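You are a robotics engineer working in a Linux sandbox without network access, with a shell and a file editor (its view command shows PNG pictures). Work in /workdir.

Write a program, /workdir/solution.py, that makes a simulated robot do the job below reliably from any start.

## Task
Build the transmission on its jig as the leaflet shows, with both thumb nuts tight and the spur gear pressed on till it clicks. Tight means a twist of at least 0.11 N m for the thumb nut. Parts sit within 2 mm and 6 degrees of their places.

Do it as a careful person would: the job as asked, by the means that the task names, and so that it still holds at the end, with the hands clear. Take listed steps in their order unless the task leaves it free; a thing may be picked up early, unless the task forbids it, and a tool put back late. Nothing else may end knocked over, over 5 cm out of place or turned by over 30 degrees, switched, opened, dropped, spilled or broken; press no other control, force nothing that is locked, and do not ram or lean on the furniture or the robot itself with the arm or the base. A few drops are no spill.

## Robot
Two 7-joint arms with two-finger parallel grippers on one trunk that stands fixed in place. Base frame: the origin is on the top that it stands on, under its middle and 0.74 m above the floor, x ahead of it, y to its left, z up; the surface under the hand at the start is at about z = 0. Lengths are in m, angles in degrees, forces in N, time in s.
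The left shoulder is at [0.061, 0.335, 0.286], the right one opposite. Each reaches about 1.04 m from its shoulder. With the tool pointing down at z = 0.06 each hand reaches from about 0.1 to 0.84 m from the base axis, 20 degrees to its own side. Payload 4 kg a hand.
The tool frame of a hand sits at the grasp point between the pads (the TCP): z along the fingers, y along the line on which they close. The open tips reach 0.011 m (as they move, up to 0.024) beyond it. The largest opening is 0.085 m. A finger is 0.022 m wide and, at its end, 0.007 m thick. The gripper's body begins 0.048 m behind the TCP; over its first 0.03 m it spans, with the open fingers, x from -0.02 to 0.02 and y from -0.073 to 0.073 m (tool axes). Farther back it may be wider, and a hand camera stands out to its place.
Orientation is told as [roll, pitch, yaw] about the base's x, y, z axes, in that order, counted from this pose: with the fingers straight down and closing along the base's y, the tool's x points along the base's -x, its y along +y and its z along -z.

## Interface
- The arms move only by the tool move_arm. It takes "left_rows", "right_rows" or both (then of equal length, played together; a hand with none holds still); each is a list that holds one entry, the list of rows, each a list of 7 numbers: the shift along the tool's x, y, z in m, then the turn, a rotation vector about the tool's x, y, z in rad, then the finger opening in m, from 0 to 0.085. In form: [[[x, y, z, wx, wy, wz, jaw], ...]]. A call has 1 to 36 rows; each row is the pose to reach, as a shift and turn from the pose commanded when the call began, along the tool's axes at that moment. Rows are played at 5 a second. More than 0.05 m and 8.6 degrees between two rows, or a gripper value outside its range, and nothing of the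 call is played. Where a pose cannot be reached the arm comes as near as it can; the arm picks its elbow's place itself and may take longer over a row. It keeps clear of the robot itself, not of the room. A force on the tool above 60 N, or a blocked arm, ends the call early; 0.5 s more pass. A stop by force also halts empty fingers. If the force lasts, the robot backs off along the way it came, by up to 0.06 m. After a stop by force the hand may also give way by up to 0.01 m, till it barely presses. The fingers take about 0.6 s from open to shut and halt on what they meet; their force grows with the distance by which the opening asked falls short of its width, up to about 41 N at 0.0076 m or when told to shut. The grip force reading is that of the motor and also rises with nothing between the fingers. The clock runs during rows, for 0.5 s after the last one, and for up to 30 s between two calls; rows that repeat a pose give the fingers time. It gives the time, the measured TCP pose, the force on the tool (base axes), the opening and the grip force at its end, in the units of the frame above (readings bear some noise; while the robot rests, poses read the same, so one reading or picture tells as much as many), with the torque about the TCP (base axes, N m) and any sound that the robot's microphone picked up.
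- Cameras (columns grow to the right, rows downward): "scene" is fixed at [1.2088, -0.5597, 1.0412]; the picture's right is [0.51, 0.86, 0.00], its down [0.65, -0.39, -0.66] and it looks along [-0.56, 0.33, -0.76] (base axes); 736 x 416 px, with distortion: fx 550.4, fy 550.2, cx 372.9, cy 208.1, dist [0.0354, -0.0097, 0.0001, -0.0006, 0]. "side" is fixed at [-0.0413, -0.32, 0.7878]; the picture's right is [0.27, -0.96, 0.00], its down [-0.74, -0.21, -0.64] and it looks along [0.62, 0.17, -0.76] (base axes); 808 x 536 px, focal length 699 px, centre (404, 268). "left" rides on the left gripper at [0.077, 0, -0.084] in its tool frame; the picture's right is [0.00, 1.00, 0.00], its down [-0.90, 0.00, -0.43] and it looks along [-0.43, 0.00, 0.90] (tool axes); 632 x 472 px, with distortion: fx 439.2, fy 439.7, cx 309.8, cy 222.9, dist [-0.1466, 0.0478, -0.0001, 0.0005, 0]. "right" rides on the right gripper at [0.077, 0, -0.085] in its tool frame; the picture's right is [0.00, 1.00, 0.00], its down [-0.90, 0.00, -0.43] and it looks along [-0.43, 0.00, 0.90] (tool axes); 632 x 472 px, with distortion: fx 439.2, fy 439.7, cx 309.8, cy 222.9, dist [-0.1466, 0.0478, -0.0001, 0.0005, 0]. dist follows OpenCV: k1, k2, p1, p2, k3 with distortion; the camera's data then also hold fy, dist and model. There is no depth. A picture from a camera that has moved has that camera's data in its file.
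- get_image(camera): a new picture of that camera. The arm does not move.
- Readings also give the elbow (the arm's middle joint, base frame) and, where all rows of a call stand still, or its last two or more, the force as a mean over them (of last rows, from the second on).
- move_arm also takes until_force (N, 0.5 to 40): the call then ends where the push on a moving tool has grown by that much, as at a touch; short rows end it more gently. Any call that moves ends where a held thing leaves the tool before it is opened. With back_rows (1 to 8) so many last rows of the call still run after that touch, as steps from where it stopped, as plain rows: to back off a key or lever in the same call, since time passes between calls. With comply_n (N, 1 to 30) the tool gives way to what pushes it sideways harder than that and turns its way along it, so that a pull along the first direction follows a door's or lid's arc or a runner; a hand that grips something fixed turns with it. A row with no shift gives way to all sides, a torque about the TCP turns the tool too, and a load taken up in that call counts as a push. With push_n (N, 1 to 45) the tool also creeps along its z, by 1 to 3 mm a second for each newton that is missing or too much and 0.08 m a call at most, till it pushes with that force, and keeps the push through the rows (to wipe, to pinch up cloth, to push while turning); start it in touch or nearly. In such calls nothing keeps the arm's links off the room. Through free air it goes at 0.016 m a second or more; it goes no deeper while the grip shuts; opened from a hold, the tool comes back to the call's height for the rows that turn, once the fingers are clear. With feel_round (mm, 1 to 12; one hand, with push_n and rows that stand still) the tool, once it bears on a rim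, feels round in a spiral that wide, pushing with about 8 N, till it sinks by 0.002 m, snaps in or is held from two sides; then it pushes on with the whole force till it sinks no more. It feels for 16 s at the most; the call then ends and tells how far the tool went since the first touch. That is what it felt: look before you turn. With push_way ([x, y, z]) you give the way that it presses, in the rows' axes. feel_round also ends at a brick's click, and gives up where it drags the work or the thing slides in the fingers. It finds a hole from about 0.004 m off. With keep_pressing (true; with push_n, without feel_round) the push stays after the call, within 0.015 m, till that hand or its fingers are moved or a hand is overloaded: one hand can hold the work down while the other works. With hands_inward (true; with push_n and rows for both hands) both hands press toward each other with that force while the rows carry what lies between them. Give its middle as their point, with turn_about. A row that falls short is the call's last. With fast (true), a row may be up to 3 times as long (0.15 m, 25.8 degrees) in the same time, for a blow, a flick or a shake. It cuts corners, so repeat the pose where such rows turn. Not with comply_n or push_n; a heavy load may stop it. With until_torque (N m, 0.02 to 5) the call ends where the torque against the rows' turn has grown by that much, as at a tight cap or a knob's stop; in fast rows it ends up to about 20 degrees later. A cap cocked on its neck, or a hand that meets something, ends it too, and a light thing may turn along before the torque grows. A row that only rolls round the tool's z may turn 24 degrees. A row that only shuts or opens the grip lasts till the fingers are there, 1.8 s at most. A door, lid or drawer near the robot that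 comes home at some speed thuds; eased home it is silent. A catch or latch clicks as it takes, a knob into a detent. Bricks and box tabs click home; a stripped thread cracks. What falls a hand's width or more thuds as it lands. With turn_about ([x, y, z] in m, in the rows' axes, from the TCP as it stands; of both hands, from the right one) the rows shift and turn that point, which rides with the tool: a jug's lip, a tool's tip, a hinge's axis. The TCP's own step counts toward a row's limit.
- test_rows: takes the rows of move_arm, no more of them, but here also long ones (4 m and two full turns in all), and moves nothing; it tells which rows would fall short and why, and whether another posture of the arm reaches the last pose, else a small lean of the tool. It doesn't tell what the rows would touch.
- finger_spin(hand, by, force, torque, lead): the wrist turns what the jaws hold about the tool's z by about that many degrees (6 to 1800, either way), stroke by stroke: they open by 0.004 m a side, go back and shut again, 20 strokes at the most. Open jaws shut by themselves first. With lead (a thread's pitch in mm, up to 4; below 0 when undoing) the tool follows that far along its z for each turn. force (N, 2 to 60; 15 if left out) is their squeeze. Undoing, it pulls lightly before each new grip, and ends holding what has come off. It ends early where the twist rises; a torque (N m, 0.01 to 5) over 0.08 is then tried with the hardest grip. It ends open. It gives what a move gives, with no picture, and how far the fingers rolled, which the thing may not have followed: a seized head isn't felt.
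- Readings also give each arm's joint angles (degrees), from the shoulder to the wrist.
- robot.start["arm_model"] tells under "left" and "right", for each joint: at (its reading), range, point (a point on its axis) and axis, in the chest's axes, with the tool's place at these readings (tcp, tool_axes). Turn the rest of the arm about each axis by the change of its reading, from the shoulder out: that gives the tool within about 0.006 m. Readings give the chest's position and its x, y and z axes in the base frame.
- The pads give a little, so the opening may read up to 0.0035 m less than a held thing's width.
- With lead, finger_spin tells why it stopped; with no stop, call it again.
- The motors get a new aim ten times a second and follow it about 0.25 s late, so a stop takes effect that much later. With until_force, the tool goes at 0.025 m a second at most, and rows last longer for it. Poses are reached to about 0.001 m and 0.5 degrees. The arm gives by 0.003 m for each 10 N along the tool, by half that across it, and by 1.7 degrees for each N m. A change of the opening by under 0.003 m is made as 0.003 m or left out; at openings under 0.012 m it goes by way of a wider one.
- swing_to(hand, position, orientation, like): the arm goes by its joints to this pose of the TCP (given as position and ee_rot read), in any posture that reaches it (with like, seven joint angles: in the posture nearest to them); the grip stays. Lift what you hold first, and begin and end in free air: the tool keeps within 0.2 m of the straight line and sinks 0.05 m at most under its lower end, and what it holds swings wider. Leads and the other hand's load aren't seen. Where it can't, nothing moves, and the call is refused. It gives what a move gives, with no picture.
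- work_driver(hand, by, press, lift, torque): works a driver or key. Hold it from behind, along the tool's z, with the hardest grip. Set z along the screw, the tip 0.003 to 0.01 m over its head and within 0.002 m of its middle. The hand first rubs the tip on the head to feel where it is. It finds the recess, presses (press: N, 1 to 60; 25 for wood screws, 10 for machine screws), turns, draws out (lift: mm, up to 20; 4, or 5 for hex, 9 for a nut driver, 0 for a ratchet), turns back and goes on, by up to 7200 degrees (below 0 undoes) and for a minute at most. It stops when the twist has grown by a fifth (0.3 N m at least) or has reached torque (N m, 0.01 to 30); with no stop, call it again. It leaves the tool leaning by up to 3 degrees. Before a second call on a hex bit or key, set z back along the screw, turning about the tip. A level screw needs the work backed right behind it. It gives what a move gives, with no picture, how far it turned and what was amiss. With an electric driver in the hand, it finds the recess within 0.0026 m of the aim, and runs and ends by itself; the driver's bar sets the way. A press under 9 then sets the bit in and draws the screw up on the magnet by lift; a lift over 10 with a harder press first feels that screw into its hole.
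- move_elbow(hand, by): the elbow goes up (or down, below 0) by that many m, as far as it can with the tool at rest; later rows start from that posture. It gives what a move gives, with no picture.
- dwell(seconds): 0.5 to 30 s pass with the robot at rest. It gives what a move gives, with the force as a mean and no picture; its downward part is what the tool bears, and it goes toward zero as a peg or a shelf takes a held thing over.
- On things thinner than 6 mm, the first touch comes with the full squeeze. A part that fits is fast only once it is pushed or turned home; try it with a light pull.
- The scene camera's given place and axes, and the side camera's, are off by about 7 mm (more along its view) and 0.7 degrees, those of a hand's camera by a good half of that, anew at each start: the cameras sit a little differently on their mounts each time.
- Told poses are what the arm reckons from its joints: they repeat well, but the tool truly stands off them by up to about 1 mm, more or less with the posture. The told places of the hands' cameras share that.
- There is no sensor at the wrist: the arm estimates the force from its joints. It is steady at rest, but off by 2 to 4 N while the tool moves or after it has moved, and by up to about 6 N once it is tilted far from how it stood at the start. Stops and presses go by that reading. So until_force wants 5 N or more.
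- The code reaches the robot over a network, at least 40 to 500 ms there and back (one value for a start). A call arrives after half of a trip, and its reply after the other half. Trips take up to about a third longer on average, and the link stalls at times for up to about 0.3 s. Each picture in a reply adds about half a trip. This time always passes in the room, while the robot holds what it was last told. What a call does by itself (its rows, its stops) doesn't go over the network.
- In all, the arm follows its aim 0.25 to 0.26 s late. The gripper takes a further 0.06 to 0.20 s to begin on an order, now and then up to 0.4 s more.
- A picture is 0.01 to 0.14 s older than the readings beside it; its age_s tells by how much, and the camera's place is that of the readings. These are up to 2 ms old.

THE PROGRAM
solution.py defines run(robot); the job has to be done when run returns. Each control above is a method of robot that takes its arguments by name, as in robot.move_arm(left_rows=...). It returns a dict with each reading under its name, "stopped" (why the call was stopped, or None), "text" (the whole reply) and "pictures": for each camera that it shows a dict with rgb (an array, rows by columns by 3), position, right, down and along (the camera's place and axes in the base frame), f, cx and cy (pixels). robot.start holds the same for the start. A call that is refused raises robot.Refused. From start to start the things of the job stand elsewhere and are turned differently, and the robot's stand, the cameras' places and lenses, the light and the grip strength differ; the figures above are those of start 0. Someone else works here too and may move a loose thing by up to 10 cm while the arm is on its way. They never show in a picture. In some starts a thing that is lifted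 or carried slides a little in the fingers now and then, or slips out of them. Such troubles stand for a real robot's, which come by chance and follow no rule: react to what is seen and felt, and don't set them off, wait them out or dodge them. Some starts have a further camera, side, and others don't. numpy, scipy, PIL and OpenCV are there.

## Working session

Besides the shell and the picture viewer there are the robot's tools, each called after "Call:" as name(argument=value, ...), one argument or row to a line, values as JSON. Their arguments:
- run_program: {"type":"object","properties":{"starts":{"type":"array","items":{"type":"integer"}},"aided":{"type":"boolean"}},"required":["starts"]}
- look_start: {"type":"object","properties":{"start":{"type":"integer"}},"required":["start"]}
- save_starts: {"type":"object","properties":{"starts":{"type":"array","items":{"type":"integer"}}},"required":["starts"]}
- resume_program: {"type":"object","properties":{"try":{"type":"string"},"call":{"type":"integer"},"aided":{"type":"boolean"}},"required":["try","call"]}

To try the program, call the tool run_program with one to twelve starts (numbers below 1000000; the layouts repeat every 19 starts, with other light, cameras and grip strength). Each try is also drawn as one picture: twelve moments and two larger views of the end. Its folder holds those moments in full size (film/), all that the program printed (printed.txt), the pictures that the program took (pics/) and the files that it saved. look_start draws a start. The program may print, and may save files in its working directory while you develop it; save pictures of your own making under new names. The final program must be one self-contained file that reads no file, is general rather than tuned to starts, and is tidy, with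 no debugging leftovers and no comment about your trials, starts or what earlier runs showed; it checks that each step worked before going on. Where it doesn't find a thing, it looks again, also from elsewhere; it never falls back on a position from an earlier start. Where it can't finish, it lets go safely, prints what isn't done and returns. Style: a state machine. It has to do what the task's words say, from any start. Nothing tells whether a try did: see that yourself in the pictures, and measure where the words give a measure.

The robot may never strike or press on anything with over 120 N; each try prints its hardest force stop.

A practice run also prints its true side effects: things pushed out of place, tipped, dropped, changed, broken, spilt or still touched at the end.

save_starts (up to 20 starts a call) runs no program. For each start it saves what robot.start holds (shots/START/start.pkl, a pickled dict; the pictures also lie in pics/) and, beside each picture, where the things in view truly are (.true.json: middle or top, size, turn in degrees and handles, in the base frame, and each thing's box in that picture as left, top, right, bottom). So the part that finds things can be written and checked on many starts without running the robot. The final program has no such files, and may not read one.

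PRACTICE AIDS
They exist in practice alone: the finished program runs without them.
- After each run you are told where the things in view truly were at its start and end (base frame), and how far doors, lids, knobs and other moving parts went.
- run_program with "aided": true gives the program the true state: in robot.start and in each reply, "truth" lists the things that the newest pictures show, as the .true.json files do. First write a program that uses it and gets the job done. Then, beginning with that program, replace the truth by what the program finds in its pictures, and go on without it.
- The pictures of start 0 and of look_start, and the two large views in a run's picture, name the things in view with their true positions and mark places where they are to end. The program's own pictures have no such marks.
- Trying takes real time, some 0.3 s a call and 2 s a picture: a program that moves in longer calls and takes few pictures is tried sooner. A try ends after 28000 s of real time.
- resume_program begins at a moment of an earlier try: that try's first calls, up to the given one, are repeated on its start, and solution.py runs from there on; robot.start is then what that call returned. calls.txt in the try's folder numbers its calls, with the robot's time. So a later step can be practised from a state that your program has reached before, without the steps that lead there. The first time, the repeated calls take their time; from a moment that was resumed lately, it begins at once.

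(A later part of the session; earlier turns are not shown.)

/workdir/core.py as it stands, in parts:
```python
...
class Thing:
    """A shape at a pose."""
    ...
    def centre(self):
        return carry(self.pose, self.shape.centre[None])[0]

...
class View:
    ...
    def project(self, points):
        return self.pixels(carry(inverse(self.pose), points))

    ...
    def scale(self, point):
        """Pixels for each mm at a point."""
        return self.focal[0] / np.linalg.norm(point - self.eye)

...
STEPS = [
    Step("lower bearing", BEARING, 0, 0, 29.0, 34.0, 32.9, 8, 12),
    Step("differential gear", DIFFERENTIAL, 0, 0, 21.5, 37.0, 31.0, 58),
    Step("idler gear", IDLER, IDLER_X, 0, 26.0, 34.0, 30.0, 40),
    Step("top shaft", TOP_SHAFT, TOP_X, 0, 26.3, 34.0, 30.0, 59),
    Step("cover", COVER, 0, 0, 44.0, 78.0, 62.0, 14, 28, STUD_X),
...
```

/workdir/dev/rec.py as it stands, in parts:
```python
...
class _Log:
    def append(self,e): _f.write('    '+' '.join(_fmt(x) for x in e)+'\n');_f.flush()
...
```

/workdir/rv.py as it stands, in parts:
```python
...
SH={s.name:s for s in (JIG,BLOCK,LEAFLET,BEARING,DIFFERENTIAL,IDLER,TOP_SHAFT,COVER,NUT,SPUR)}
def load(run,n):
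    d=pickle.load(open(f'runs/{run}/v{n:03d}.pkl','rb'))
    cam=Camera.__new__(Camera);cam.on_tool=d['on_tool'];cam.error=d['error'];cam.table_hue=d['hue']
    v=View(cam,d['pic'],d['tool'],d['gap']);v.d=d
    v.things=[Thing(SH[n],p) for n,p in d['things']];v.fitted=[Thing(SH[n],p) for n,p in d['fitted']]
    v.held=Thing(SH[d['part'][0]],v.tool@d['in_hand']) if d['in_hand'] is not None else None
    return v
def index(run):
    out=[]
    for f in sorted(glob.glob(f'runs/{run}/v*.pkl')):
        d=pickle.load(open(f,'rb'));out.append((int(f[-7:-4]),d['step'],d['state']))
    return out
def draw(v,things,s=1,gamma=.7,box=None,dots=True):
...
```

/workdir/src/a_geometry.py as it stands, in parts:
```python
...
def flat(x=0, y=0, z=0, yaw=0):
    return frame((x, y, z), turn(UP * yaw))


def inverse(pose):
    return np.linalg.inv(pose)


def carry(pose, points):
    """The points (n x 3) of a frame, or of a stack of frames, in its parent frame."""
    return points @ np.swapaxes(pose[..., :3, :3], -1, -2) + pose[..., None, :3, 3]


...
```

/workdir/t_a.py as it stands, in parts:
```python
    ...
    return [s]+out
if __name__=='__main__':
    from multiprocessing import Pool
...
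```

Call:
run_program(
  starts=[7,0,9,3,14,15,8,11],
  aided=true,
)

```text
start 7: the program ran to its end; ended at 735 s after 302 calls; force stops 0; side effects: none; picture: runs/017_start7/film.png
truly, at the start (base frame, m): differential gear middle [0.307, -0.197, 0.029], turned 105.0 degrees; idler gear middle [0.379, -0.138, 0.02], turned -45.0 degrees; top shaft middle [0.303, -0.108, 0.03], turned 2.0 degrees; large ball bearing middle [0.628, -0.18, 0.004], turned -125.0 degrees; large ball bearing middle [0.685, -0.054, 0.004], turned -60.0 degrees; gear cover middle [0.762, -0.224, 0.01], turned -10.0 degrees; thumb nut middle [0.467, 0.017, 0.007], turned -97.0 degrees; thumb nut middle [0.4, -0.111, 0.007], turned -163.0 degrees; spur gear middle [0.501, -0.208, 0.008], turned 23.0 degrees; gear block middle [0.35, -0.025, 0.011], turned 0.0 degrees; leaflet middle [0.59, 0.192, 0.133], turned -2.0 degrees
truly, at the end (base frame, m): differential gear middle [0.515, -0.07, 0.05], turned 104.0 degrees; idler gear middle [0.555, -0.07, 0.046], turned -44.0 degrees; top shaft middle [0.58, -0.07, 0.056], turned 2.0 degrees; large ball bearing middle [0.514, -0.07, 0.033], turned -19.0 degrees; large ball bearing middle [0.515, -0.069, 0.062], turned -60.0 degrees; gear cover middle [0.54, -0.07, 0.054], turned 0.0 degrees; thumb nut middle [0.544, -0.108, 0.065], turned -114.0 degrees; thumb nut middle [0.544, -0.032, 0.065], turned -175.0 degrees; spur gear middle [0.58, -0.07, 0.08], turned 22.0 degrees; leaflet middle [0.59, 0.192, 0.133], turned -2.0 degrees; gear block middle [0.35, -0.025, 0.011], turned 0.0 degrees
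The transmission is built.

start 0: the program ran to its end; ended at 1197 s after 650 calls; force stops 0; side effects: none; picture: runs/017_start0/film.png
truly, at the start (base frame, m): differential gear middle [0.257, -0.115, 0.025], turned 147.0 degrees; idler gear middle [0.556, -0.009, 0.02], turned 81.0 degrees; top shaft middle [0.456, -0.184, 0.03], turned 122.0 degrees; large ball bearing middle [0.394, -0.229, 0.004], turned -127.0 degrees; large ball bearing middle [0.502, 0.031, 0.004], turned -173.0 degrees; gear cover middle [0.683, -0.243, 0.01], turned -118.0 degrees; thumb nut middle [0.536, -0.234, 0.007], turned -145.0 degrees; thumb nut middle [0.569, 0.051, 0.007], turned -69.0 degrees; spur gear middle [0.755, -0.041, 0.008], turned -138.0 degrees; leaflet middle [0.561, 0.236, 0.133], turned -6.0 degrees; gear block middle [0.341, -0.025, 0.011], turned 25.0 degrees
truly, at the end (base frame, m): differential gear middle [0.514, -0.07, 0.05], turned 106.0 degrees; idler gear middle [0.556, -0.067, 0.049], turned -157.0 degrees; top shaft middle [0.58, -0.07, 0.056], turned 139.0 degrees; large ball bearing middle [0.514, -0.07, 0.033], turned -21.0 degrees; large ball bearing middle [0.502, 0.031, 0.004], turned -173.0 degrees; gear cover middle [0.537, -0.07, 0.071], turned 0.0 degrees; thumb nut middle [0.536, -0.234, 0.007], turned -145.0 degrees; thumb nut middle [0.569, 0.051, 0.007], turned -69.0 degrees; spur gear middle [0.755, -0.041, 0.008], turned -138.0 degrees; gear block middle [0.341, -0.025, 0.011], turned 25.0 degrees; leaflet middle [0.561, 0.236, 0.133], turned -6.0 degrees
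idler gear: the part is not where it was
cover: the part does not go home
cover: no such part is in sight and in reach
cover: no such part is in sight and in reach
cover: no such part is in sight and in reach
cover: no such part is in sight and in reach
cover: no such part is in sight and in reach
cover: no such part is in sight and in reach
cover: no such part is in sight and in reach
cover: no such part is in sight and in reach
cover: no such part is in sight and in reach
cover: no such part is in sight and in reach
Not done: cover, first thumb nut, second thumb nut, upper bearing, spur gear

start 9: the program ran to its end; ended at 1352 s after 710 calls; force stops 0; side effects: none; picture: runs/017_start9/film.png
truly, at the start (base frame, m): differential gear middle [0.4, -0.271, 0.029], turned 0.0 degrees; idler gear middle [0.263, -0.157, 0.02], turned -99.0 degrees; top shaft middle [0.516, -0.168, 0.03], turned 109.0 degrees; large ball bearing middle [0.578, -0.189, 0.004], turned -34.0 degrees; large ball bearing middle [0.293, 0.091, 0.004], turned -16.0 degrees; gear cover middle [0.695, -0.178, 0.01], turned 152.0 degrees; thumb nut middle [0.589, 0.0, 0.007], turned 156.0 degrees; thumb nut middle [0.485, -0.151, 0.007], turned 32.0 degrees; spur gear middle [0.869, -0.047, 0.008], turned -180.0 degrees; leaflet middle [0.646, 0.183, 0.133], turned 3.0 degrees; gear block middle [0.35, -0.025, 0.011], turned 0.0 degrees
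truly, at the end (base frame, m): differential gear middle [0.514, -0.07, 0.05], turned -14.0 degrees; idler gear middle [0.555, -0.07, 0.046], turned -98.0 degrees; top shaft middle [0.58, -0.07, 0.056], turned 109.0 degrees; large ball bearing middle [0.514, -0.07, 0.033], turned 71.0 degrees; large ball bearing middle [0.514, -0.07, 0.065], turned -32.0 degrees; gear cover middle [0.54, -0.07, 0.054], turned 0.0 degrees; thumb nut middle [0.544, -0.108, 0.065], turned -128.0 degrees; thumb nut middle [0.544, -0.032, 0.065], turned -29.0 degrees; spur gear middle [0.869, -0.047, 0.008], turned -180.0 degrees; gear block middle [0.35, -0.025, 0.011], turned 0.0 degrees; leaflet middle [0.646, 0.183, 0.133], turned 3.0 degrees
upper bearing: the part does not go home
upper bearing: not in the fingers, which read 11.1 mm
upper bearing: no such part is in sight and in reach
upper bearing: no such part is in sight and in reach
upper bearing: not in the fingers, which read 11.1 mm
upper bearing: no such part is in sight and in reach
upper bearing: no such part is in sight and in reach
upper bearing: not in the fingers, which read 11.1 mm
upper bearing: no such part is in sight and in reach
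upper bearing: no such part is in sight and in reach
upper bearing: not in the fingers, which read 11.1 mm
Not done: upper bearing, spur gear

start 3: the program ran to its end; ended at 1552 s after 762 calls; force stops 0; side effects: none; picture: runs/017_start3/film.png
truly, at the start (base frame, m): differential gear middle [0.306, -0.108, 0.029], turned -79.0 degrees; idler gear middle [0.47, -0.18, 0.02], turned -110.0 degrees; top shaft middle [0.705, -0.053, 0.03], turned -78.0 degrees; large ball bearing middle [0.402, 0.124, 0.004], turned -30.0 degrees; large ball bearing middle [0.553, 0.047, 0.004], turned 72.0 degrees; gear cover middle [0.671, -0.247, 0.01], turned -55.0 degrees; thumb nut middle [0.617, -0.144, 0.007], turned -142.0 degrees; thumb nut middle [0.72, -0.081, 0.007], turned 92.0 degrees; spur gear middle [0.889, -0.079, 0.008], turned -157.0 degrees; gear block middle [0.4, -0.025, 0.011], turned 0.0 degrees; leaflet middle [0.668, 0.187, 0.133], turned -2.0 degrees
truly, at the end (base frame, m): differential gear middle [0.564, -0.07, 0.05], turned -77.0 degrees; idler gear middle [0.605, -0.07, 0.046], turned -109.0 degrees; top shaft middle [0.63, -0.07, 0.056], turned -79.0 degrees; large ball bearing middle [0.563, -0.07, 0.065], turned 91.0 degrees; large ball bearing middle [0.564, -0.07, 0.033], turned 162.0 degrees; gear cover middle [0.589, -0.07, 0.054], turned 0.0 degrees; thumb nut middle [0.594, -0.032, 0.065], turned -80.0 degrees; thumb nut middle [0.594, -0.108, 0.065], turned 79.0 degrees; spur gear middle [0.889, -0.079, 0.008], turned -157.0 degrees; gear block middle [0.4, -0.025, 0.011], turned 0.0 degrees; leaflet middle [0.668, 0.187, 0.133], turned -2.0 degrees
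upper bearing: stopped on the way: stopped in row 17 (right hand): the held thing left the tool; the commanded pose is now the measured one
upper bearing: the part does not go home
upper bearing: not in the fingers, which read 11.1 mm
upper bearing: not in the fingers, which read 11.1 mm
upper bearing: not in the fingers, which read 18.5 mm
upper bearing: not in the fingers, which read 18.5 mm
upper bearing: not in the fingers, which read 18.5 mm
upper bearing: not in the fingers, which read 18.5 mm
upper bearing: not in the fingers, which read 18.5 mm
upper bearing: not in the fingers, which read 18.5 mm
upper bearing: not in the fingers, which read 18.5 mm
Not done: upper bearing, spur gear

start 14: the program ran to its end; ended at 754 s after 327 calls; force stops 0; side effects: none; picture: runs/017_start14/film.png
truly, at the start (base frame, m): differential gear middle [0.188, 0.001, 0.029], turned -9.0 degrees; idler gear middle [0.293, -0.164, 0.02], turned 27.0 degrees; top shaft middle [0.528, -0.021, 0.038], turned -41.0 degrees; large ball bearing middle [0.397, 0.048, 0.004], turned 16.0 degrees; large ball bearing middle [0.456, -0.149, 0.004], turned -132.0 degrees; gear cover middle [0.663, -0.234, 0.01], turned -50.0 degrees; thumb nut middle [0.556, 0.043, 0.007], turned -165.0 degrees; thumb nut middle [0.81, -0.02, 0.007], turned 138.0 degrees; spur gear middle [0.798, -0.207, 0.008], turned -80.0 degrees; leaflet middle [0.61, 0.221, 0.133], turned 6.0 degrees; gear block middle [0.35, -0.025, 0.011], turned 0.0 degrees
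truly, at the end (base frame, m): differential gear middle [0.514, -0.07, 0.05], turned -9.0 degrees; idler gear middle [0.555, -0.07, 0.046], turned 26.0 degrees; top shaft middle [0.58, -0.07, 0.056], turned 18.0 degrees; large ball bearing middle [0.514, -0.07, 0.062], turned 76.0 degrees; large ball bearing middle [0.514, -0.07, 0.033], turned -27.0 degrees; gear cover middle [0.54, -0.07, 0.054], turned 0.0 degrees; thumb nut middle [0.544, -0.032, 0.065], turned -173.0 degrees; thumb nut middle [0.544, -0.108, 0.065], turned 124.0 degrees; spur gear middle [0.58, -0.07, 0.08], turned -79.0 degrees; gear block middle [0.35, -0.025, 0.011], turned 0.0 degrees; leaflet middle [0.61, 0.221, 0.133], turned 6.0 degrees
The transmission is built.

start 15: the program ran to its end; ended at 1221 s after 716 calls; force stops 0; side effects: none; picture: runs/017_start15/film.png
truly, at the start (base frame, m): differential gear middle [0.494, -0.241, 0.029], turned 61.0 degrees; idler gear middle [0.54, 0.05, 0.02], turned -71.0 degrees; top shaft middle [0.45, 0.025, 0.03], turned -5.0 degrees; large ball bearing middle [0.593, 0.019, 0.004], turned 153.0 degrees; large ball bearing middle [0.522, 0.044, 0.004], turned 11.0 degrees; gear cover middle [0.68, -0.205, 0.01], turned 121.0 degrees; thumb nut middle [0.408, 0.053, 0.007], turned 54.0 degrees; thumb nut middle [0.755, -0.015, 0.007], turned 15.0 degrees; spur gear middle [0.766, 0.062, 0.008], turned 71.0 degrees; leaflet middle [0.497, 0.195, 0.133], turned 4.0 degrees; gear block middle [0.3, -0.025, 0.011], turned 0.0 degrees
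truly, at the end (base frame, m): differential gear middle [0.464, -0.07, 0.05], turned 42.0 degrees; idler gear middle [0.505, -0.07, 0.046], turned -75.0 degrees; top shaft middle [0.53, -0.07, 0.056], turned -6.0 degrees; large ball bearing middle [0.464, -0.07, 0.033], turned -104.0 degrees; large ball bearing middle [0.463, -0.07, 0.063], turned -5.0 degrees; gear cover middle [0.489, -0.07, 0.054], turned 1.0 degrees; thumb nut middle [0.494, -0.032, 0.065], turned 41.0 degrees; thumb nut middle [0.494, -0.108, 0.065], turned -10.0 degrees; spur gear middle [0.766, 0.062, 0.008], turned 71.0 degrees; gear block middle [0.3, -0.025, 0.011], turned 0.0 degrees; leaflet middle [0.497, 0.195, 0.133], turned 4.0 degrees
upper bearing: the part does not go home
upper bearing: not in the fingers, which read 11.3 mm
upper bearing: no such part is in sight and in reach
upper bearing: no such part is in sight and in reach
upper bearing: not in the fingers, which read 11.3 mm
upper bearing: no such part is in sight and in reach
upper bearing: no such part is in sight and in reach
upper bearing: no such part is in sight and in reach
upper bearing: no such part is in sight and in reach
upper bearing: no such part is in sight and in reach
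upper bearing: not in the fingers, which read 11.3 mm
Not done: upper bearing, spur gear

start 8: the program ran to its end; ended at 850 s after 404 calls; force stops 0; side effects: none; picture: runs/017_start8/film.png
truly, at the start (base frame, m): differential gear middle [0.406, -0.167, 0.029], turned -1.0 degrees; idler gear middle [0.288, 0.023, 0.015], turned 57.0 degrees; top shaft middle [0.391, -0.086, 0.03], turned -159.0 degrees; large ball bearing middle [0.393, -0.263, 0.004], turned -173.0 degrees; large ball bearing middle [0.336, -0.216, 0.004], turned -113.0 degrees; gear cover middle [0.567, -0.238, 0.01], turned -174.0 degrees; thumb nut middle [0.4, 0.083, 0.007], turned 151.0 degrees; thumb nut middle [0.485, 0.033, 0.007], turned -147.0 degrees; spur gear middle [0.869, -0.032, 0.008], turned -2.0 degrees; leaflet middle [0.535, 0.226, 0.133], turned -3.0 degrees; gear block middle [0.35, -0.025, 0.011], turned 0.0 degrees
truly, at the end (base frame, m): differential gear middle [0.514, -0.07, 0.05], turned -3.0 degrees; idler gear middle [0.555, -0.07, 0.046], turned -24.0 degrees; top shaft middle [0.58, -0.07, 0.056], turned -159.0 degrees; large ball bearing middle [0.514, -0.07, 0.033], turned -68.0 degrees; large ball bearing middle [0.515, -0.07, 0.062], turned -13.0 degrees; gear cover middle [0.54, -0.07, 0.054], turned 0.0 degrees; thumb nut middle [0.544, -0.108, 0.065], turned 137.0 degrees; thumb nut middle [0.544, -0.032, 0.065], turned -152.0 degrees; spur gear middle [0.58, -0.07, 0.08], turned -2.0 degrees; gear block middle [0.35, -0.025, 0.011], turned 0.0 degrees; leaflet middle [0.535, 0.226, 0.133], turned -3.0 degrees
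upper bearing: not in the fingers, which read 0.0 mm
The transmission is built.

start 11: the program ran to its end; ended at 1233 s after 578 calls; force stops 0; side effects: none; picture: runs/017_start11/film.png
truly, at the start (base frame, m): differential gear middle [0.205, -0.218, 0.029], turned -97.0 degrees; idler gear middle [0.323, -0.172, 0.02], turned -68.0 degrees; top shaft middle [0.487, 0.059, 0.03], turned 60.0 degrees; large ball bearing middle [0.306, -0.114, 0.004], turned 61.0 degrees; large ball bearing middle [0.404, -0.192, 0.004], turned 71.0 degrees; gear cover middle [0.682, -0.025, 0.01], turned 31.0 degrees; thumb nut middle [0.404, -0.117, 0.007], turned -22.0 degrees; thumb nut middle [0.799, 0.002, 0.007], turned -128.0 degrees; spur gear middle [0.531, -0.199, 0.008], turned 50.0 degrees; leaflet middle [0.518, 0.198, 0.133], turned 3.0 degrees; gear block middle [0.3, -0.025, 0.011], turned 0.0 degrees
truly, at the end (base frame, m): differential gear middle [0.464, -0.07, 0.05], turned 26.0 degrees; idler gear middle [0.505, -0.07, 0.046], turned 15.0 degrees; top shaft middle [0.53, -0.07, 0.056], turned 147.0 degrees; large ball bearing middle [0.465, -0.07, 0.062], turned 61.0 degrees; large ball bearing middle [0.465, -0.07, 0.033], turned 176.0 degrees; gear cover middle [0.49, -0.07, 0.054], turned 1.0 degrees; thumb nut middle [0.494, -0.032, 0.065], turned -28.0 degrees; thumb nut middle [0.494, -0.108, 0.065], turned -155.0 degrees; spur gear middle [0.53, -0.069, 0.08], turned 10.0 degrees; leaflet middle [0.518, 0.198, 0.133], turned 3.0 degrees; gear block middle [0.3, -0.025, 0.011], turned 0.0 degrees
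differential gear: stopped on the way: stopped in row 5 (right hand): the held thing left the tool; the commanded pose is now the measured one
idler gear: no such part is in sight and in reach
idler gear: the part is not where it was
top shaft: not in the fingers, which read 0.0 mm
cover: stopped on the way: stopped in row 8 (right hand): the held thing left the tool; the commanded pose is now the measured one
The transmission is built.
```

```bash
cd /workdir && cat > tr2.sh <<'EOF'
#!/bin/bash
# tr2.sh run step-regex : compact trace of some steps, one line per step attempt
grep -v "stock\|^    view\|move_elbow" runs/$1/trace.txt | sed 's/ q\[.*//; s/  */ /g; s/\[ /[/g; s/ \]/]/g; s/ c[0-9]*\]/]/' | cut -c1-${W:-150} | awk '/^\[/{printf "\n%s",$0; next}{printf " |%s",$0}' | grep -E "$2" | head -${N:-40}
EOF
chmod +x tr2.sh; ./tr2.sh 017_start7 "offer|press|pick"; echo; for s in 9 3 15 14 8 11; do echo == $s; N=2 ./tr2.sh 017_start$s "upper bearing: (offer|press)"; done
```

```text
[42 t61] lower bearing: pick | hold [-0.68 -0.46 27.4] [-0.47 -0.46 0.04] 0.66 0.99
[51 t75] lower bearing: offer | hold [-0.65 -0.4 27.4] [0.03 0.06 -0.] 0.07 0.94 | jig [-0.49 0.9 0.22] -0.09 0.92 | over [-0.57 -0.63 0.77] | over [0.08 0.55 -0.32] | over [-0.42 -0.51 0.08] | height [-0.02 -0.21 32.68] [-0.2 0.1 0.9]
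[59 t85] lower bearing: press | pressed 20 31.18 [-0.2 -0.5 1.2]  | pressed 30 29.68 [-0.8 0.3 1.1] 
[75 t103] differential gear: pick | hold [-0.36 0.43 60.11] [-0.09 0.42 0.02] 0.44 0.67
[84 t116] differential gear: offer | hold [0.14 0.46 60.18] [0.49 0.04 0.07] 0.50 0.78 | jig [-0.39 0.33 0.02] -0.09 0.90 | over [-0.05 -0.32 0.07] | over [0.26 -0.12 -0.43] | over [0.36 -0.22 0.07] | height [0.46 0.08 21.37] [-0.9 -0.2 3.2]
[100 t132] idler gear: pick | hold [-0.53 -0.38 53.7] [-0.48 -0.4 0.02] 0.64 0.79
[109 t145] idler gear: offer | hold [-0.25 -1.14 53.68] [0.28 -0.75 -0.03] 0.81 0.71 | jig [-0.38 0.53 0.04] -0.12 0.95 | over [0.56 0.86 -0.14] | over [-0.02 0.48 -0.44] | over [-0.43 -0.42 -0.04] | height [-0.13 0.27 25.86] [-0.6 0.6 3.3]
[125 t162] top shaft: pick | hold [-0.33 -0.45 55.72] [-0.36 -0.48 -0.04] 0.66 0.86
[134 t177] top shaft: offer | hold [-0.56 -0.26 55.73] [-0.21 0.19 0.01] 0.30 0.85 | jig [-0.35 0.57 0.09] -0.09 0.95 | over [-0.26 -0.27 -0.31] | over [0.15 -0.07 -0.31] | over [-0.25 0.43 0.19] | height [0.45 0.13 26.19] [-1.3 -0.7 4.3]
[150 t193] cover: pick | hold [0.65 -0.4 20.34] [-0.01 -0.3 0.04] 0.56 0.89
[159 t206] cover: offer | hold [0.61 -0.41 20.39] [-0.05 -0.01 0.02] 0.11 0.87 | jig [-0.48 0.58 0.21] -0.12 0.85 | over [-0.57 0.16 -0.26] | over [0.23 -0.23 0.05] | over [0.39 0.34 0.15] | height [0.36 0.37 43.35] [-1.6 0.2 4.1]
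[175 t224] first thumb nut: pick | hold [-0.59 -0.42 28.2] [-0.68 -0.42 0.08] 0.80 1.00
[184 t240] first thumb nut: offer | hold [-0.91 -0.41 28.26] [-0.32 0.02 0.06] 0.33 1.00 | jig [-0.18 0.82 0.34] -0.19 0.91 | over [-0.23 -0.9 -0.33] | over [0.37 -0.1 0.47] | over [-0.28 -0.2 -0.24] | height [-0.68 0. 62.46] [-1.6 0.1 0.9]
[207 t437] second thumb nut: pick | hold [-0.91 -0.38 28.51] [-0.45 -0.38 0.07] 0.59 1.00
[216 t451] second thumb nut: offer | hold [-1.13 -0.46 28.58] [-0.23 -0.09 0.07] 0.26 0.94 | jig [-0.27 0.59 -0.07] -0.11 0.90 | over [0.5 -0.66 0.46] | over [0.2 0.04 -0.24] | over [-0.1 -0. 0.46] | height [-0.4 0.15 63.06] [0.1 0.5 1.6]
[239 t655] upper bearing: pick | hold [-0.61 -0.41 27.51] [-0.47 -0.41 0.01] 0.63 0.99
[248 t669] upper bearing: offer | hold [-0.64 -0.38 27.5] [-0.03 0.04 -0.] 0.05 0.99 | jig [-0.08 0.46 0.14] -0.10 0.94 | over [0.29 -0.25 0.06] | over [-0.17 -0.3 0.26] | over [-0.22 0. -0.14] | height [0.08 0.5 73.16] [-1.3 1.4 1.3]
[256 t679] upper bearing: press | pressed 20 62.11 [-0.9 1.7 2.3]  | pressed 30 58.51 [-8.3 -2.6 28.2] 
[272 t698] spur gear: pick | hold [-0.31 -0.24 30.74] [-0.58 -0.24 0.1] 0.65 0.88
[281 t710] spur gear: offer | hold [0.36 -0.43 30.55] [0.68 -0.2 -0.19] 0.74 0.75 | jig [-0.16 0.41 0.14] -0.09 0.99 | over [0. -0.33 0.02] | over [0.17 0.72 0.21] | over [0.26 -0.21 -0.08] | height [0.42 -0.21 73.32] [-2. 0.3 5.5]
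[289 t720] spur gear: press | pressed 20 74.21 [-4.4 -0.4 17.5]  | ! 296 move_arm heard: snap | pressed 30 72.91 [-1.6 0.4 0.8] snap

== 9
[249 t712] upper bearing: offer | hold [0.13 -0.34 27.36] [0.08 -0.01 0.02] 0.09 0.99 | jig [0.33 0.23 -0.05] 0.04 0.99 | over [0.64 0.17 -0.59] | over [-0.26 -0.53 0.01] | over [-0.06 0.37 0.01] | height [0.58 0.87 74.71] [0. -0.1 0.4]
[257 t723] upper bearing: press | pressed 20 73.99 [0.6 0.1 2.5]  | pressed 30 71.79 [1.2 0. 2.5]  | pressed 40 62.29 [0.2 0.4 1.8]  | pressed 40 62.09 [0.4 0.9 2.5]  | pressed 40 61.89 [-0.1 -0.1 3.6]  | TROUBLE Trouble the part does not go home
== 3
[296 t803] upper bearing: offer | hold [7.15 -0.06 28.19] [0.1 0.03 -0.01] 0.11 1.00 | jig [-0.14 -0.04 0.24] -0.04 0.96 | over [-0.29 0.49 0.24] | over [-0.09 0.49 -0.06] | over [-0.09 -0.21 0.37] | height [0.1 0.25 75.39] [-1.5 0.2 0.7]
[304 t814] upper bearing: press | pressed 20 73.60 [-0.2 0.1 0.8] thud | pressed 30 71.00 [0.2 -0.5 0.] thud | pressed 40 62.00 [-1.8 0. 1.4] thud | pressed 40 61.90 [-1.1 0.2 1.4] thud | pressed 40 61.80 [-2.3 -1.9 3.3] thud | TROUBLE Trouble the part does not go home
== 15
[264 t677] upper bearing: offer | hold [-0.08 -0.02 27.] [0.34 0.02 0.06] 0.35 0.99 | jig [-0.26 -0.03 -0.09] -0.22 0.98 | over [0.1 -0.4 0.06] | over [0.5 -0.09 0.26] | over [0. 0.01 -0.14] | height [-0.3 0.01 74.26] [-1.7 -2.9 1.4]
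[272 t686] upper bearing: press | pressed 20 71.63 [-1. -3. 1.5]  | pressed 30 62.83 [0.2 -1.6 -0.1]  | pressed 40 62.13 [-1.1 -2.5 1.1]  | pressed 40 62.13 [-1.9 -2.7 1.7]  | pressed 40 61.63 [-0.4 -1.7 3.1]  | TROUBLE Trouble the part does not go home
== 14
[260 t675] upper bearing: offer | hold [-0.25 0.11 26.5] [0.04 0.01 -0.01] 0.05 0.99 | jig [-0.02 -0.09 0.15] 0.03 0.96 | over [0.55 0.1 0.24] | over [-0.34 0.41 -0.26] | over [0.06 0.36 0.34] | height [0.86 0.36 73.64] [-3.2 1.5 2.4]
[268 t685] upper bearing: press | pressed 20 61.19 [-3.8 0.1 2.8]  | pressed 30 57.99 [-11.3 -4.1 27.7] 
== 8
[331 t753] upper bearing: offer | hold [-0.29 -0.43 27.68] [0.07 -0.03 0.01] 0.08 0.99 | jig [-0.37 -0.06 -0.04] 0.11 0.95 | over [-0.24 0.44 0.17] | over [-0.04 0.34 -0.63] | over [-0.44 -0.16 0.07] | height [0.01 0.09 74.97] [-0.9 -0.3 0.7]
[339 t763] upper bearing: press | pressed 20 73.98 [0. -1.5 -0.5]  | pressed 30 61.48 [-2.9 -3.2 1.5]  | pressed 40 57.98 [-9.1 -6.7 35.]  | ! 350 move_arm stopped in row 3 (right hand): the held thing left the tool; the commanded pose is now the measured one
== 11
[515 t1139] upper bearing: offer | hold [-0.4 0.05 26.78] [0.03 -0.03 0.02] 0.05 1.00 | jig [0.03 0.2 -0.14] 0.05 0.97 | over [-0.5 -0.47 -0.42] | over [0.43 0.23 0.28] | over [0.14 0.33 -0.32] | height [0.64 0.73 75.18] [-0.1 -0.9 1.5]
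[523 t1150] upper bearing: press | pressed 20 74.08 [-0.5 0.6 2.1]  | pressed 30 67.88 [-1.2 0.6 1.9]  | pressed 40 61.48 [-0.4 -0.2 3.4]  | pressed 40 60.68 [0.4 -0.3 2.6]  | pressed 40 58.08 [-1.1 -0.1 2.8] 
```

```bash
cd /workdir && for s in 7 0 9 3 15 14 8 11; do echo -n "$s "; N=2 ./tr2.sh 017_start$s "lower bearing: (press)"; done; for s in 7 14 8 11; do echo -n "$s "; N=2 ./tr2.sh 017_start$s "spur gear: (press)"; done; W=110 ./tr2.sh 017_start8 "upper bearing" | cut -c1-330
```

```text
7 [59 t85] lower bearing: press | pressed 20 31.18 [-0.2 -0.5 1.2]  | pressed 30 29.68 [-0.8 0.3 1.1] 
0 [58 t97] lower bearing: press | pressed 20 30.91 [1.7 -2.4 -1.]  | pressed 30 28.71 [1.1 -2.6 -1.2] 
9 [58 t90] lower bearing: press | pressed 20 31.13 [0.2 -0.3 2.]  | pressed 30 29.33 [-9.6 -1.1 28.1] 
3 [58 t97] lower bearing: press | pressed 20 28.78 [-7.2 -2.7 16.1] 
15 [59 t86] lower bearing: press | pressed 20 29.96 [-2.5 -0.7 1.]  | pressed 30 29.26 [-2. -1. 0.8] 
14 [58 t81] lower bearing: press | pressed 20 29.17 [-3.5 -0.3 1.4] 
8 [58 t82] lower bearing: press | pressed 20 29.32 [-0.5 -0.1 0.8] 
11 [58 t95] lower bearing: press | pressed 20 31.02 [-1.9 0.2 2.3]  | pressed 30 29.32 [-0.8 0.4 2.9] 
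7 [289 t720] spur gear: press | pressed 20 74.21 [-4.4 -0.4 17.5]  | ! 296 move_arm heard: snap | pressed 30 72.91 [-1.6 0.4 0.8] snap
14 [317 t744] spur gear: press | ! 321 move_arm heard: snap | pressed 20 72.50 [-6.4 -1.7 17.2] snap
8 [391 t834] spur gear: press | pressed 20 73.41 [-4.5 -2.5 16.]  | ! 398 move_arm heard: snap | pressed 30 72.51 [-1.1 -1.1 -0.3] snap
11 [565 t1215] spur gear: press | pressed 20 73.31 [-4. -2.1 21.3]  | ! 572 move_arm heard: snap | pressed 30 72.41 [-0.8 -0.4 2.1] snap
[269 t680] upper bearing: choose | grasp [343. -215. 28. -0. -0. 180.] 43.50 True 8.81
[271 t682] upper bearing: inspect | seen [-0.66 -0.34 -0.01] 0.00 0.94
[273 t683] upper bearing: pick | TROUBLE Trouble not in the fingers, which read 0.0 mm
[278 t690] upper bearing: recover
[281 t694] upper bearing: search
[318 t732] upper bearing: choose | grasp [398. -137. 27. -0. 0. 75.] 43.50 True 0.47
[320 t737] upper bearing: inspect | seen [-0.11 0.31 -0.02] 0.00 0.97
[322 t738] upper bearing: pick | hold [-0.36 -0.4 27.67] [-0.23 -0.4 0.04] 0.47 1.00
[328 t747] upper bearing: bring
[331 t753] upper bearing: offer | hold [-0.29 -0.43 27.68] [0.07 -0.03 0.01] 0.08 0.99 | jig [-0.37 -0.06 -0.04] 0.11 0.95 | over [-0.24 0.44 0.17] | over [-0.04 0.34 -0.63] | over [-0.44 -0.16 0.07] | height [0.01 0.09 74.97] [-0.9 -0.3 0.7]
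[339 t763] upper bearing: press | pressed 20 73.98 [0. -1.5 -0.5]  | pressed 30 61.48 [-2.9 -3.2 1.5]  | pressed 40 57.98 [-9.1 -6.7 35.]  | ! 350 move_arm stopped in row 3 (right hand): the held thing left the tool; the commanded pose is now the mea
[350 t782] upper bearing: check | jig [-0.16 -0.09 -0.03] 0.06 0.97 | check [0.65 0.56 0.07] 0.82 0.99 ([0.93] [0.76])
```

```bash
cd /workdir && W=130 ./tr2.sh 017_start0 "idler|cover: (pick|offer|press)|top shaft: (offer|press|check)" | cut -c1-520; ls runs/017_start0 | head -20 | tr '\n' ' '
```

```text
[111 t175] idler gear: choose | grasp [556. -8. 54. -0. 0. -120.] 24.00 True 5.75
[113 t178] idler gear: inspect | seen [0.42 -0.06 0.02] 0.02 0.40 | refound [-0.74 -0.57 -0.09] 0.25 | TROUBLE Trouble the part is not where it was
[115 t180] idler gear: recover
[118 t187] idler gear: search
[154 t230] idler gear: choose | grasp [556. -8. 56. 0. 0. 75.] 24.00 True 5.65
[156 t241] idler gear: inspect | seen [0.25 0.48 -0.02] 0.02 0.81
[158 t243] idler gear: pick | hold [-0.68 -1.16 56.02] [-1.02 -1.15 -0.02] 1.54 0.58
[164 t253] idler gear: bring
[167 t259] idler gear: offer | hold [1.3 -0.8 56.] [1.98 0.36 -0.02] 2.01 0.71 | jig [-0.38 -0.13 -0.1] -0.00 0.95 | over [0.44 0.57 0.6] | over [-0.06 -0.23 -0.1] | over [0.54 -0.23 0.7] | height [3.23 0.27 34.32] [-1. -1.6 -1.] | felt [5.44 1.94 29.03] [1.6 -0.6 6.5] (chest position: [0.0001, -0.0002, 0.2859] chest axes: [[1.0, 0.0, 0.0001], [0.0, 1.0, 0.0]
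[176 t289] idler gear: press | pressed 20 22.06 [-0.5 -1.8 11.6] 
[181 t297] idler gear: check | jig [-0.11 -0.09 -0.07] 0.01 0.95 | check [-0.5 -0.19 0.46] 2.09 0.44 ([0.35] [0.92])
[198 t319] top shaft: offer | hold [2. 1.42 54.98] [3.77 0.49 0.01] 3.82 0.40 | jig [-0.29 -0.07 0.07] 0.00 0.96 | over [-0.45 0.59 -0.35] | over [0.04 -0.23 -0.05] | over [0.04 0.17 0.65] | height [0.14 -0.13 33.75] [0.9 -1.5 -0.6] | ! 205 move_arm stopped in row 3 (right hand): it sank and bears again, or is held from two sides; the commanded pose is now the m | felt [2.05 -1.86 25.14] [0.3 -0.1 -0.8] (chest axes: [[1.0, 0.0, 0.0], [0.0, 1.0, 0.0], [0.0, 0.0, 1.0]] stopped in row 3 (right 
[207 t337] top shaft: check | jig [-0.09 -0.26 0.06] 0.02 0.96 | check [0.18 -0.06 0.01] 0.49 0.79 ([0.56] [0.62])
[215 t347] cover: pick | hold [0.09 -0.14 20.95] [0.16 -0.13 0.1] 0.33 0.93
[224 t364] cover: offer | hold [0.08 -0.06 21.06] [-0.03 0.04 0.07] 0.19 0.89 | jig [-0.29 -0.22 0.1] 0.08 0.77 | over [0.62 0.03 -0.56] | over [0.38 0.23 -0.06] | over [-0.18 0.23 0.34] | height [3.51 0.63 68.45] [0.9 -2.2 -0.6] | ! 231 move_arm stopped in row 3 (right hand): it sank and bears again, or is held from two sides; the commanded pose is now the m | felt [1.97 -3.54 57.67] [-0.6 -2.6 1.] (chest axes: [[1.0, 0.0, 0.0], [0.0, 1.0, 0.0], [0.0, 0.0, 1.0]] stopped in row 3 (right h
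[233 t385] cover: press | pressed 20 66.83 [-1.9 -4.3 1.1]  | pressed 30 66.43 [-0.5 -3.2 0.2]  | pressed 40 66.53 [-4.7 -0.2 1.8]  | pressed 40 66.63 [-1.3 -1.6 3.4]  | pressed 40 66.73 [-1.5 -1.7 0.9]  | TROUBLE Trouble the part does not go home
calls.txt film film.png pics printed.txt solution.py trace.txt v000.pkl v001.pkl v002.pkl v003.pkl v004.pkl v005.pkl v006.pkl v007.pkl v008.pkl v009.pkl v010.pkl v011.pkl v012.pkl 
```

```bash
cd /workdir && cat > t_v.py <<'EOF'
from rv import *
import sys
def tiles(items,out,cols=4,s=2,half=75,dots=True):
    ims=[]
    for run,step,state,k in items:
        idx=[n for n,a,b in index(run) if a==step and b==state]
        if len(idx)<=k: continue
        v=load(run,idx[k]);nm=v.d['part'][0]
        if state=='check':
            st=[x for x in STEPS if x.name==step][0];t=Thing(st.shape,v.d['work']@flat(st.x,st.y,st.seat))
        else: t=v.held or Thing(SH[nm],v.d['part'][1])
        c=v.project(t.centre[None])[0];h=max(half,t.shape.radius*v.scale(t.centre)*.9)
        im=draw(v,[t],s=4,dots=dots)
        im=cv2.getRectSubPix(im,(int(8*h),int(8*h)),(float(c[0]*4),float(c[1]*4)))
        im=cv2.resize(im,(2*half*s,2*half*s),interpolation=cv2.INTER_AREA)
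        cv2.putText(im,f'{run[4:]} {state} {idx[k]}',(3,14),0,.45,(255,255,0),1);ims.append(im)
    while len(ims)%cols: ims.append(ims[0]*0)
    cv2.imwrite(out,np.vstack([np.hstack(ims[i:i+cols]) for i in range(0,len(ims),cols)])[...,::-1])
if __name__=='__main__':
    r='017_start0'
    tiles([(r,'idler gear','inspect',0),(r,'idler gear','pick',0),(r,'idler gear','offer',0),(r,'idler gear','check',0),(r,'top shaft','inspect',0),(r,'top shaft','pick',0),(r,'top shaft','offer',0),(r,'top shaft','check',0)],'v/a.png',s=2,half=85)
EOF
python3 t_v.py
```

```text
(no output)
```

View /workdir/v/a.png

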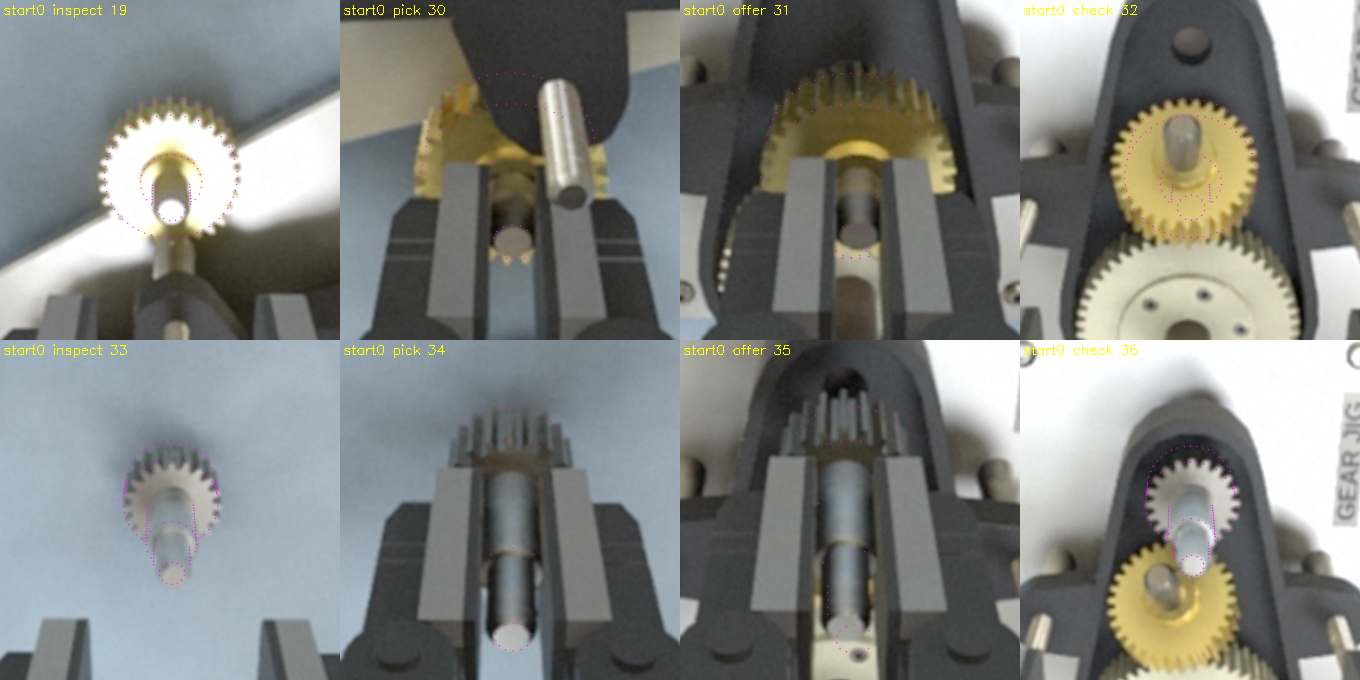

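```bash
cd /workdir && cat > t_slide.py <<'EOF'
from rv import *
import sys
for run in sys.argv[1:]:
    last=None;out=[]
    for n,step,state in index(run):
        if state not in('pick','offer'): continue
        d=pickle.load(open(f'runs/{run}/v{n:03d}.pkl','rb'))
        if d['gap']<3: continue
        T=min(d['truth'],key=lambda t:np.linalg.norm(np.array(t.get('middle',t.get('top')))*1000-d['tool'][:3,3]-d['tool'][:3,2]*20))
        if n==0: print(T)
        p=carry(inverse(d['tool']),np.array([T['middle']])*1000)[0]
        if state=='pick': last=p;lT=T
        elif last is not None:
            dd=p-last
            out.append(f"{step[:9]}:{dd.round(1)}"+(f" size{(np.array(lT['size'])*1000).round(1)}->{(np.array(T['size'])*1000).round(1)}" if np.abs(dd).max()>1.2 else ''))
    print(run,' '.join(out).replace('  ',' '))
print(T)
EOF
python3 t_slide.py 017_start{7,0,9,3,14,15,8,11}
```

```text
Traceback (most recent call last):
  File "/workdir/t_slide.py", line 9, in <module>
    T=min(d['truth'],key=lambda t:np.linalg.norm(np.array(t.get('middle',t.get('top')))*1000-d['tool'][:3,3]-d['tool'][:3,2]*20))
  File "/workdir/t_slide.py", line 9, in <lambda>
    T=min(d['truth'],key=lambda t:np.linalg.norm(np.array(t.get('middle',t.get('top')))*1000-d['tool'][:3,3]-d['tool'][:3,2]*20))
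                                                 ~~~~~~~~~~~~~~~~~~~~~~~~~~~~~~~~~~~~~~^~~~~
TypeError: unsupported operand type(s) for *: 'NoneType' and 'int'
```

```bash
cd /workdir && python3 -c "
import pickle
d=pickle.load(open('runs/017_start0/v035.pkl','rb'))
for t in d['truth']: print(t)"
```

```text
{'name': 'differential gear', 'centre': [0.514, -0.07, 0.05], 'size': [0.051, 0.051, 0.058], 'yaw': 103.0, 'tilt': 0, 'foot_top_z': [0.021, 0.079]}
{'name': 'idler gear', 'centre': [0.556, -0.069, 0.049], 'size': [0.029, 0.029, 0.04], 'yaw': -164.0, 'tilt': 49, 'foot_top_z': [0.024, 0.075]}
{'name': 'top shaft', 'centre': [0.582, -0.07, 0.078], 'size': [0.019, 0.019, 0.059], 'yaw': 122.0, 'tilt': 0, 'foot_top_z': [0.048, 0.107]}
{'name': 'large ball bearing', 'centre': [0.514, -0.07, 0.033], 'size': [0.028, 0.028, 0.008], 'yaw': -21.0, 'tilt': 0, 'foot_top_z': [0.029, 0.037]}
{'name': 'large ball bearing', 'centre': [0.502, 0.031, 0.004], 'size': [0.028, 0.028, 0.008], 'yaw': -173.0, 'tilt': 0, 'foot_top_z': [0.0, 0.008]}
{'name': 'gear cover', 'centre': [0.683, -0.243, 0.01], 'size': [0.116, 0.093, 0.019], 'yaw': -118.0, 'tilt': 0, 'foot_top_z': [0.0, 0.019]}
{'name': 'thumb nut', 'centre': [0.536, -0.234, 0.007], 'size': [0.019, 0.019, 0.013], 'yaw': -145.0, 'tilt': 0, 'foot_top_z': [0.0, 0.013]}
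{'name': 'thumb nut', 'centre': [0.569, 0.051, 0.007], 'size': [0.019, 0.019, 0.013], 'yaw': -69.0, 'tilt': 0, 'foot_top_z': [0.0, 0.013]}
{'name': 'spur gear', 'centre': [0.755, -0.041, 0.008], 'size': [0.054, 0.054, 0.015], 'yaw': -138.0, 'tilt': 0, 'foot_top_z': [0.0, 0.015]}
{'name': 'gear block', 'centre': [0.341, -0.025, 0.011], 'size': [0.17, 0.064, 0.022], 'yaw': 25.0, 'tilt': 0, 'foot_top_z': [0.0, 0.022]}
{'name': 'leaflet', 'centre': [0.561, 0.236, 0.133], 'size': [0.42, 0.193, 0.265], 'yaw': -6.0, 'tilt': 0, 'foot_top_z': [0.0, 0.265]}
```

```bash
cd /workdir && cat > t_slide.py <<'EOF'
from rv import *
import sys
for run in sys.argv[1:]:
    last=None;out=[]
    for n,step,state in index(run):
        if state not in('pick','offer'): continue
        d=pickle.load(open(f'runs/{run}/v{n:03d}.pkl','rb'))
        if d['gap']<3: continue
        T=min(d['truth'],key=lambda t:np.linalg.norm(np.array(t['centre'])*1000-d['tool'][:3,3]-d['tool'][:3,2]*20))
        p=carry(inverse(d['tool']),np.array([T['centre']])*1000)[0]
        if state=='pick': last=p;lT=T
        elif last is not None:
            dd=p-last
            if np.abs(dd).max()>1.4 or T['tilt']!=lT['tilt']: out.append(f"{step[:9]}#{n}:{dd.round(1)} tilt {lT['tilt']}->{T['tilt']}")
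    print(run,' | '.join(out).replace('  ',' '))
EOF
python3 t_slide.py 017_start{7,0,9,3,14,15,8,11}; W=120 ./tr2.sh 017_start11 "differential|idler|top shaft|cover" | grep -v "choose\|recover" | cut -c1-300
```

```text
017_start7 
017_start0 lower bea#11:[-0.2 0.5 0.2] tilt 0->1 | cover#39:[-1.2 1.6 0.8] tilt 0->0
017_start9 top shaft#23:[ 0.4 -0.3 1. ] tilt 1->0 | second th#35:[-1.1 -0.2 1.1] tilt 0->1
017_start3 lower bea#11:[ 0.1 -0.8 -0.1] tilt 0->1 | different#15:[0.3 0.1 0.1] tilt 1->0 | top shaft#23:[-0.6 0.5 0.1] tilt 1->0 | upper bea#50:[ 0.1 -0.4 -0.5] tilt 179->180
017_start14 
017_start15 idler gea#19:[0.1 0.8 0.1] tilt 1->0 | top shaft#23:[ 0.3 -0.3 -0.2] tilt 1->0 | cover#27:[ 0.1 -0.1 1.5] tilt 0->3
017_start8 different#15:[-0.1 -0.2 0.2] tilt 1->0 | top shaft#30:[-0.4 -0.2 0.8] tilt 1->0
017_start11 idler gea#49:[ 0.1 -0.4 -0.6] tilt 49->1 | idler gea#50:[-4.7 -0.7 -1.9] tilt 49->20 | top shaft#65:[-0.5 -0.3 0.1] tilt 0->1 | cover#80:[-0.8 0.1 2.3] tilt 0->3
[72 t115] differential gear: inspect | seen [-0.61 -1. 0.] 0.04 0.75
[74 t116] differential gear: pick | hold [12.48 0.71 58.14] [-0.35 0.71 0.01] 0.79 0.76
[80 t126] differential gear: set_down | ! 82 move_arm stopped in row 5 (right hand): the held thing left the tool; the commanded pose is now the measured one | TROUBLE Trouble stopped on the way: stopped in row 5 (right hand): the held thing left the tool; the commanded pose is 
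[85 t132] differential gear: search
[124 t209] differential gear: inspect | seen [0.06 0.65 -0.03] 0.03 0.74
[126 t210] differential gear: pick | hold [0.25 -0.78 60.23] [0.21 -0.77 0.01] 0.81 0.83
[132 t219] differential gear: bring
[135 t226] differential gear: offer | hold [0.76 0.91 60.26] [0.49 1.67 0.03] 1.77 0.79 | jig [-0.41 0.02 -0.22] 0.09 0.92 | over [-0.07 -0.32 0.16] | over [-0.17 -0.42 -0.44] | over [0.03 0.8 1.05] | height [0.53 -0.11 21.56] [0.3 -2.1 6.1]
[143 t238] differential gear: check | jig [-0.29 0.13 -0.09] 0.07 0.93 | check [-0.13 -0.02 -0.76] 1.64 0.79 ([0.83] [0.85])
[150 t245] idler gear: search
[189 t302] idler gear: inspect | seen [-3.71 -3.25 0.] 0.01 0.00 | refound [2.37 12.37 -4.41] 0.00 | TROUBLE Trouble the part is not where it was
[194 t308] idler gear: search
[233 t369] idler gear: inspect | seen [0.1 1.07 0.21] 47.25 0.79
[235 t370] idler gear: pick | hold [0.03 -0.41 53.42] [0.39 -0.4 -0.03] 0.58 0.88
[241 t379] idler gear: bring
[244 t386] idler gear: offer | hold [1.81 0.57 53.38] [1.77 0.98 -0.04] 2.03 0.53 | jig [-0.38 0.22 -0.17] 0.06 0.93 | over [0.04 -0.72 -0.1] | over [0.14 -0.52 0.3] | over [-0.06 0.28 1.5] | height [2.01 0.67 34.81] [0.2 -0.1 2.7] | felt [3.61 1.67 32.03] [1.4 0.6 8.8] (chest position: [-0.0002, -0
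[252 t412] idler gear: offer | hold [-3.98 0.09 53.38] [-5.78 -0.48 0.01] 5.81 0.32 | jig [-0.38 -0.04 -0.14] 0.10 0.92 | over [-1.83 -0.58 -2.32] | over [-1.64 -0.28 -1.43] | over [-0.18 -0.03 -0.57] | height [1.4 0.06 31.72] [-0.2 0.3 0.8] | felt [-3.91 -0.21 25.] [1.2 -0.2 7.5] (chest position: [
[261 t440] idler gear: check | jig [-0.52 -0.05 -0.16] 0.10 0.90 | check [-0.34 0.22 -0.13] 1.41 0.80 ([0.58] [0.94])
[267 t446] top shaft: inspect | seen [-0.39 0.74 0.01] 0.00 0.87
[269 t448] top shaft: pick | hold [0.48 0.13 54.6] [0.58 0.1 -0.01] 0.61 0.96 | ! 275 move_arm stopped in row 5 (right hand): the held thing left the tool; the commanded pose is now the measured one | TROUBLE Trouble not in the fingers, which read 0.0 mm
[278 t462] top shaft: search
[317 t516] top shaft: inspect | seen [0.39 1.29 0.] 0.03 0.78
[319 t518] top shaft: pick | hold [-0.21 -0.4 55.16] [0.08 -0.41 0.03] 0.44 0.72
[325 t527] top shaft: bring
[328 t534] top shaft: offer | hold [0.4 0.25 55.12] [0.57 0.63 -0.04] 0.89 0.81 | jig [-0.37 0.11 -0.1] 0.06 0.93 | over [-0.28 0.32 -0.56] | over [0.32 0.12 -0.16] | over [-0.08 -0.28 0.54] | height [0.52 -0.18 25.94] [-0.8 1.5 5.4]
[336 t544] top shaft: check | jig [0.06 -0.01 -0.22] 0.06 0.93 | check [0.45 -0.3 -0.19] 0.35 0.76 ([0.29] [0.68])
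[342 t550] cover: inspect | seen [-0.08 -0.28 0.02] 0.02 0.97
[344 t551] cover: pick | hold [0.25 0.05 20.26] [-0. 0.03 0.09] 0.22 0.91
```

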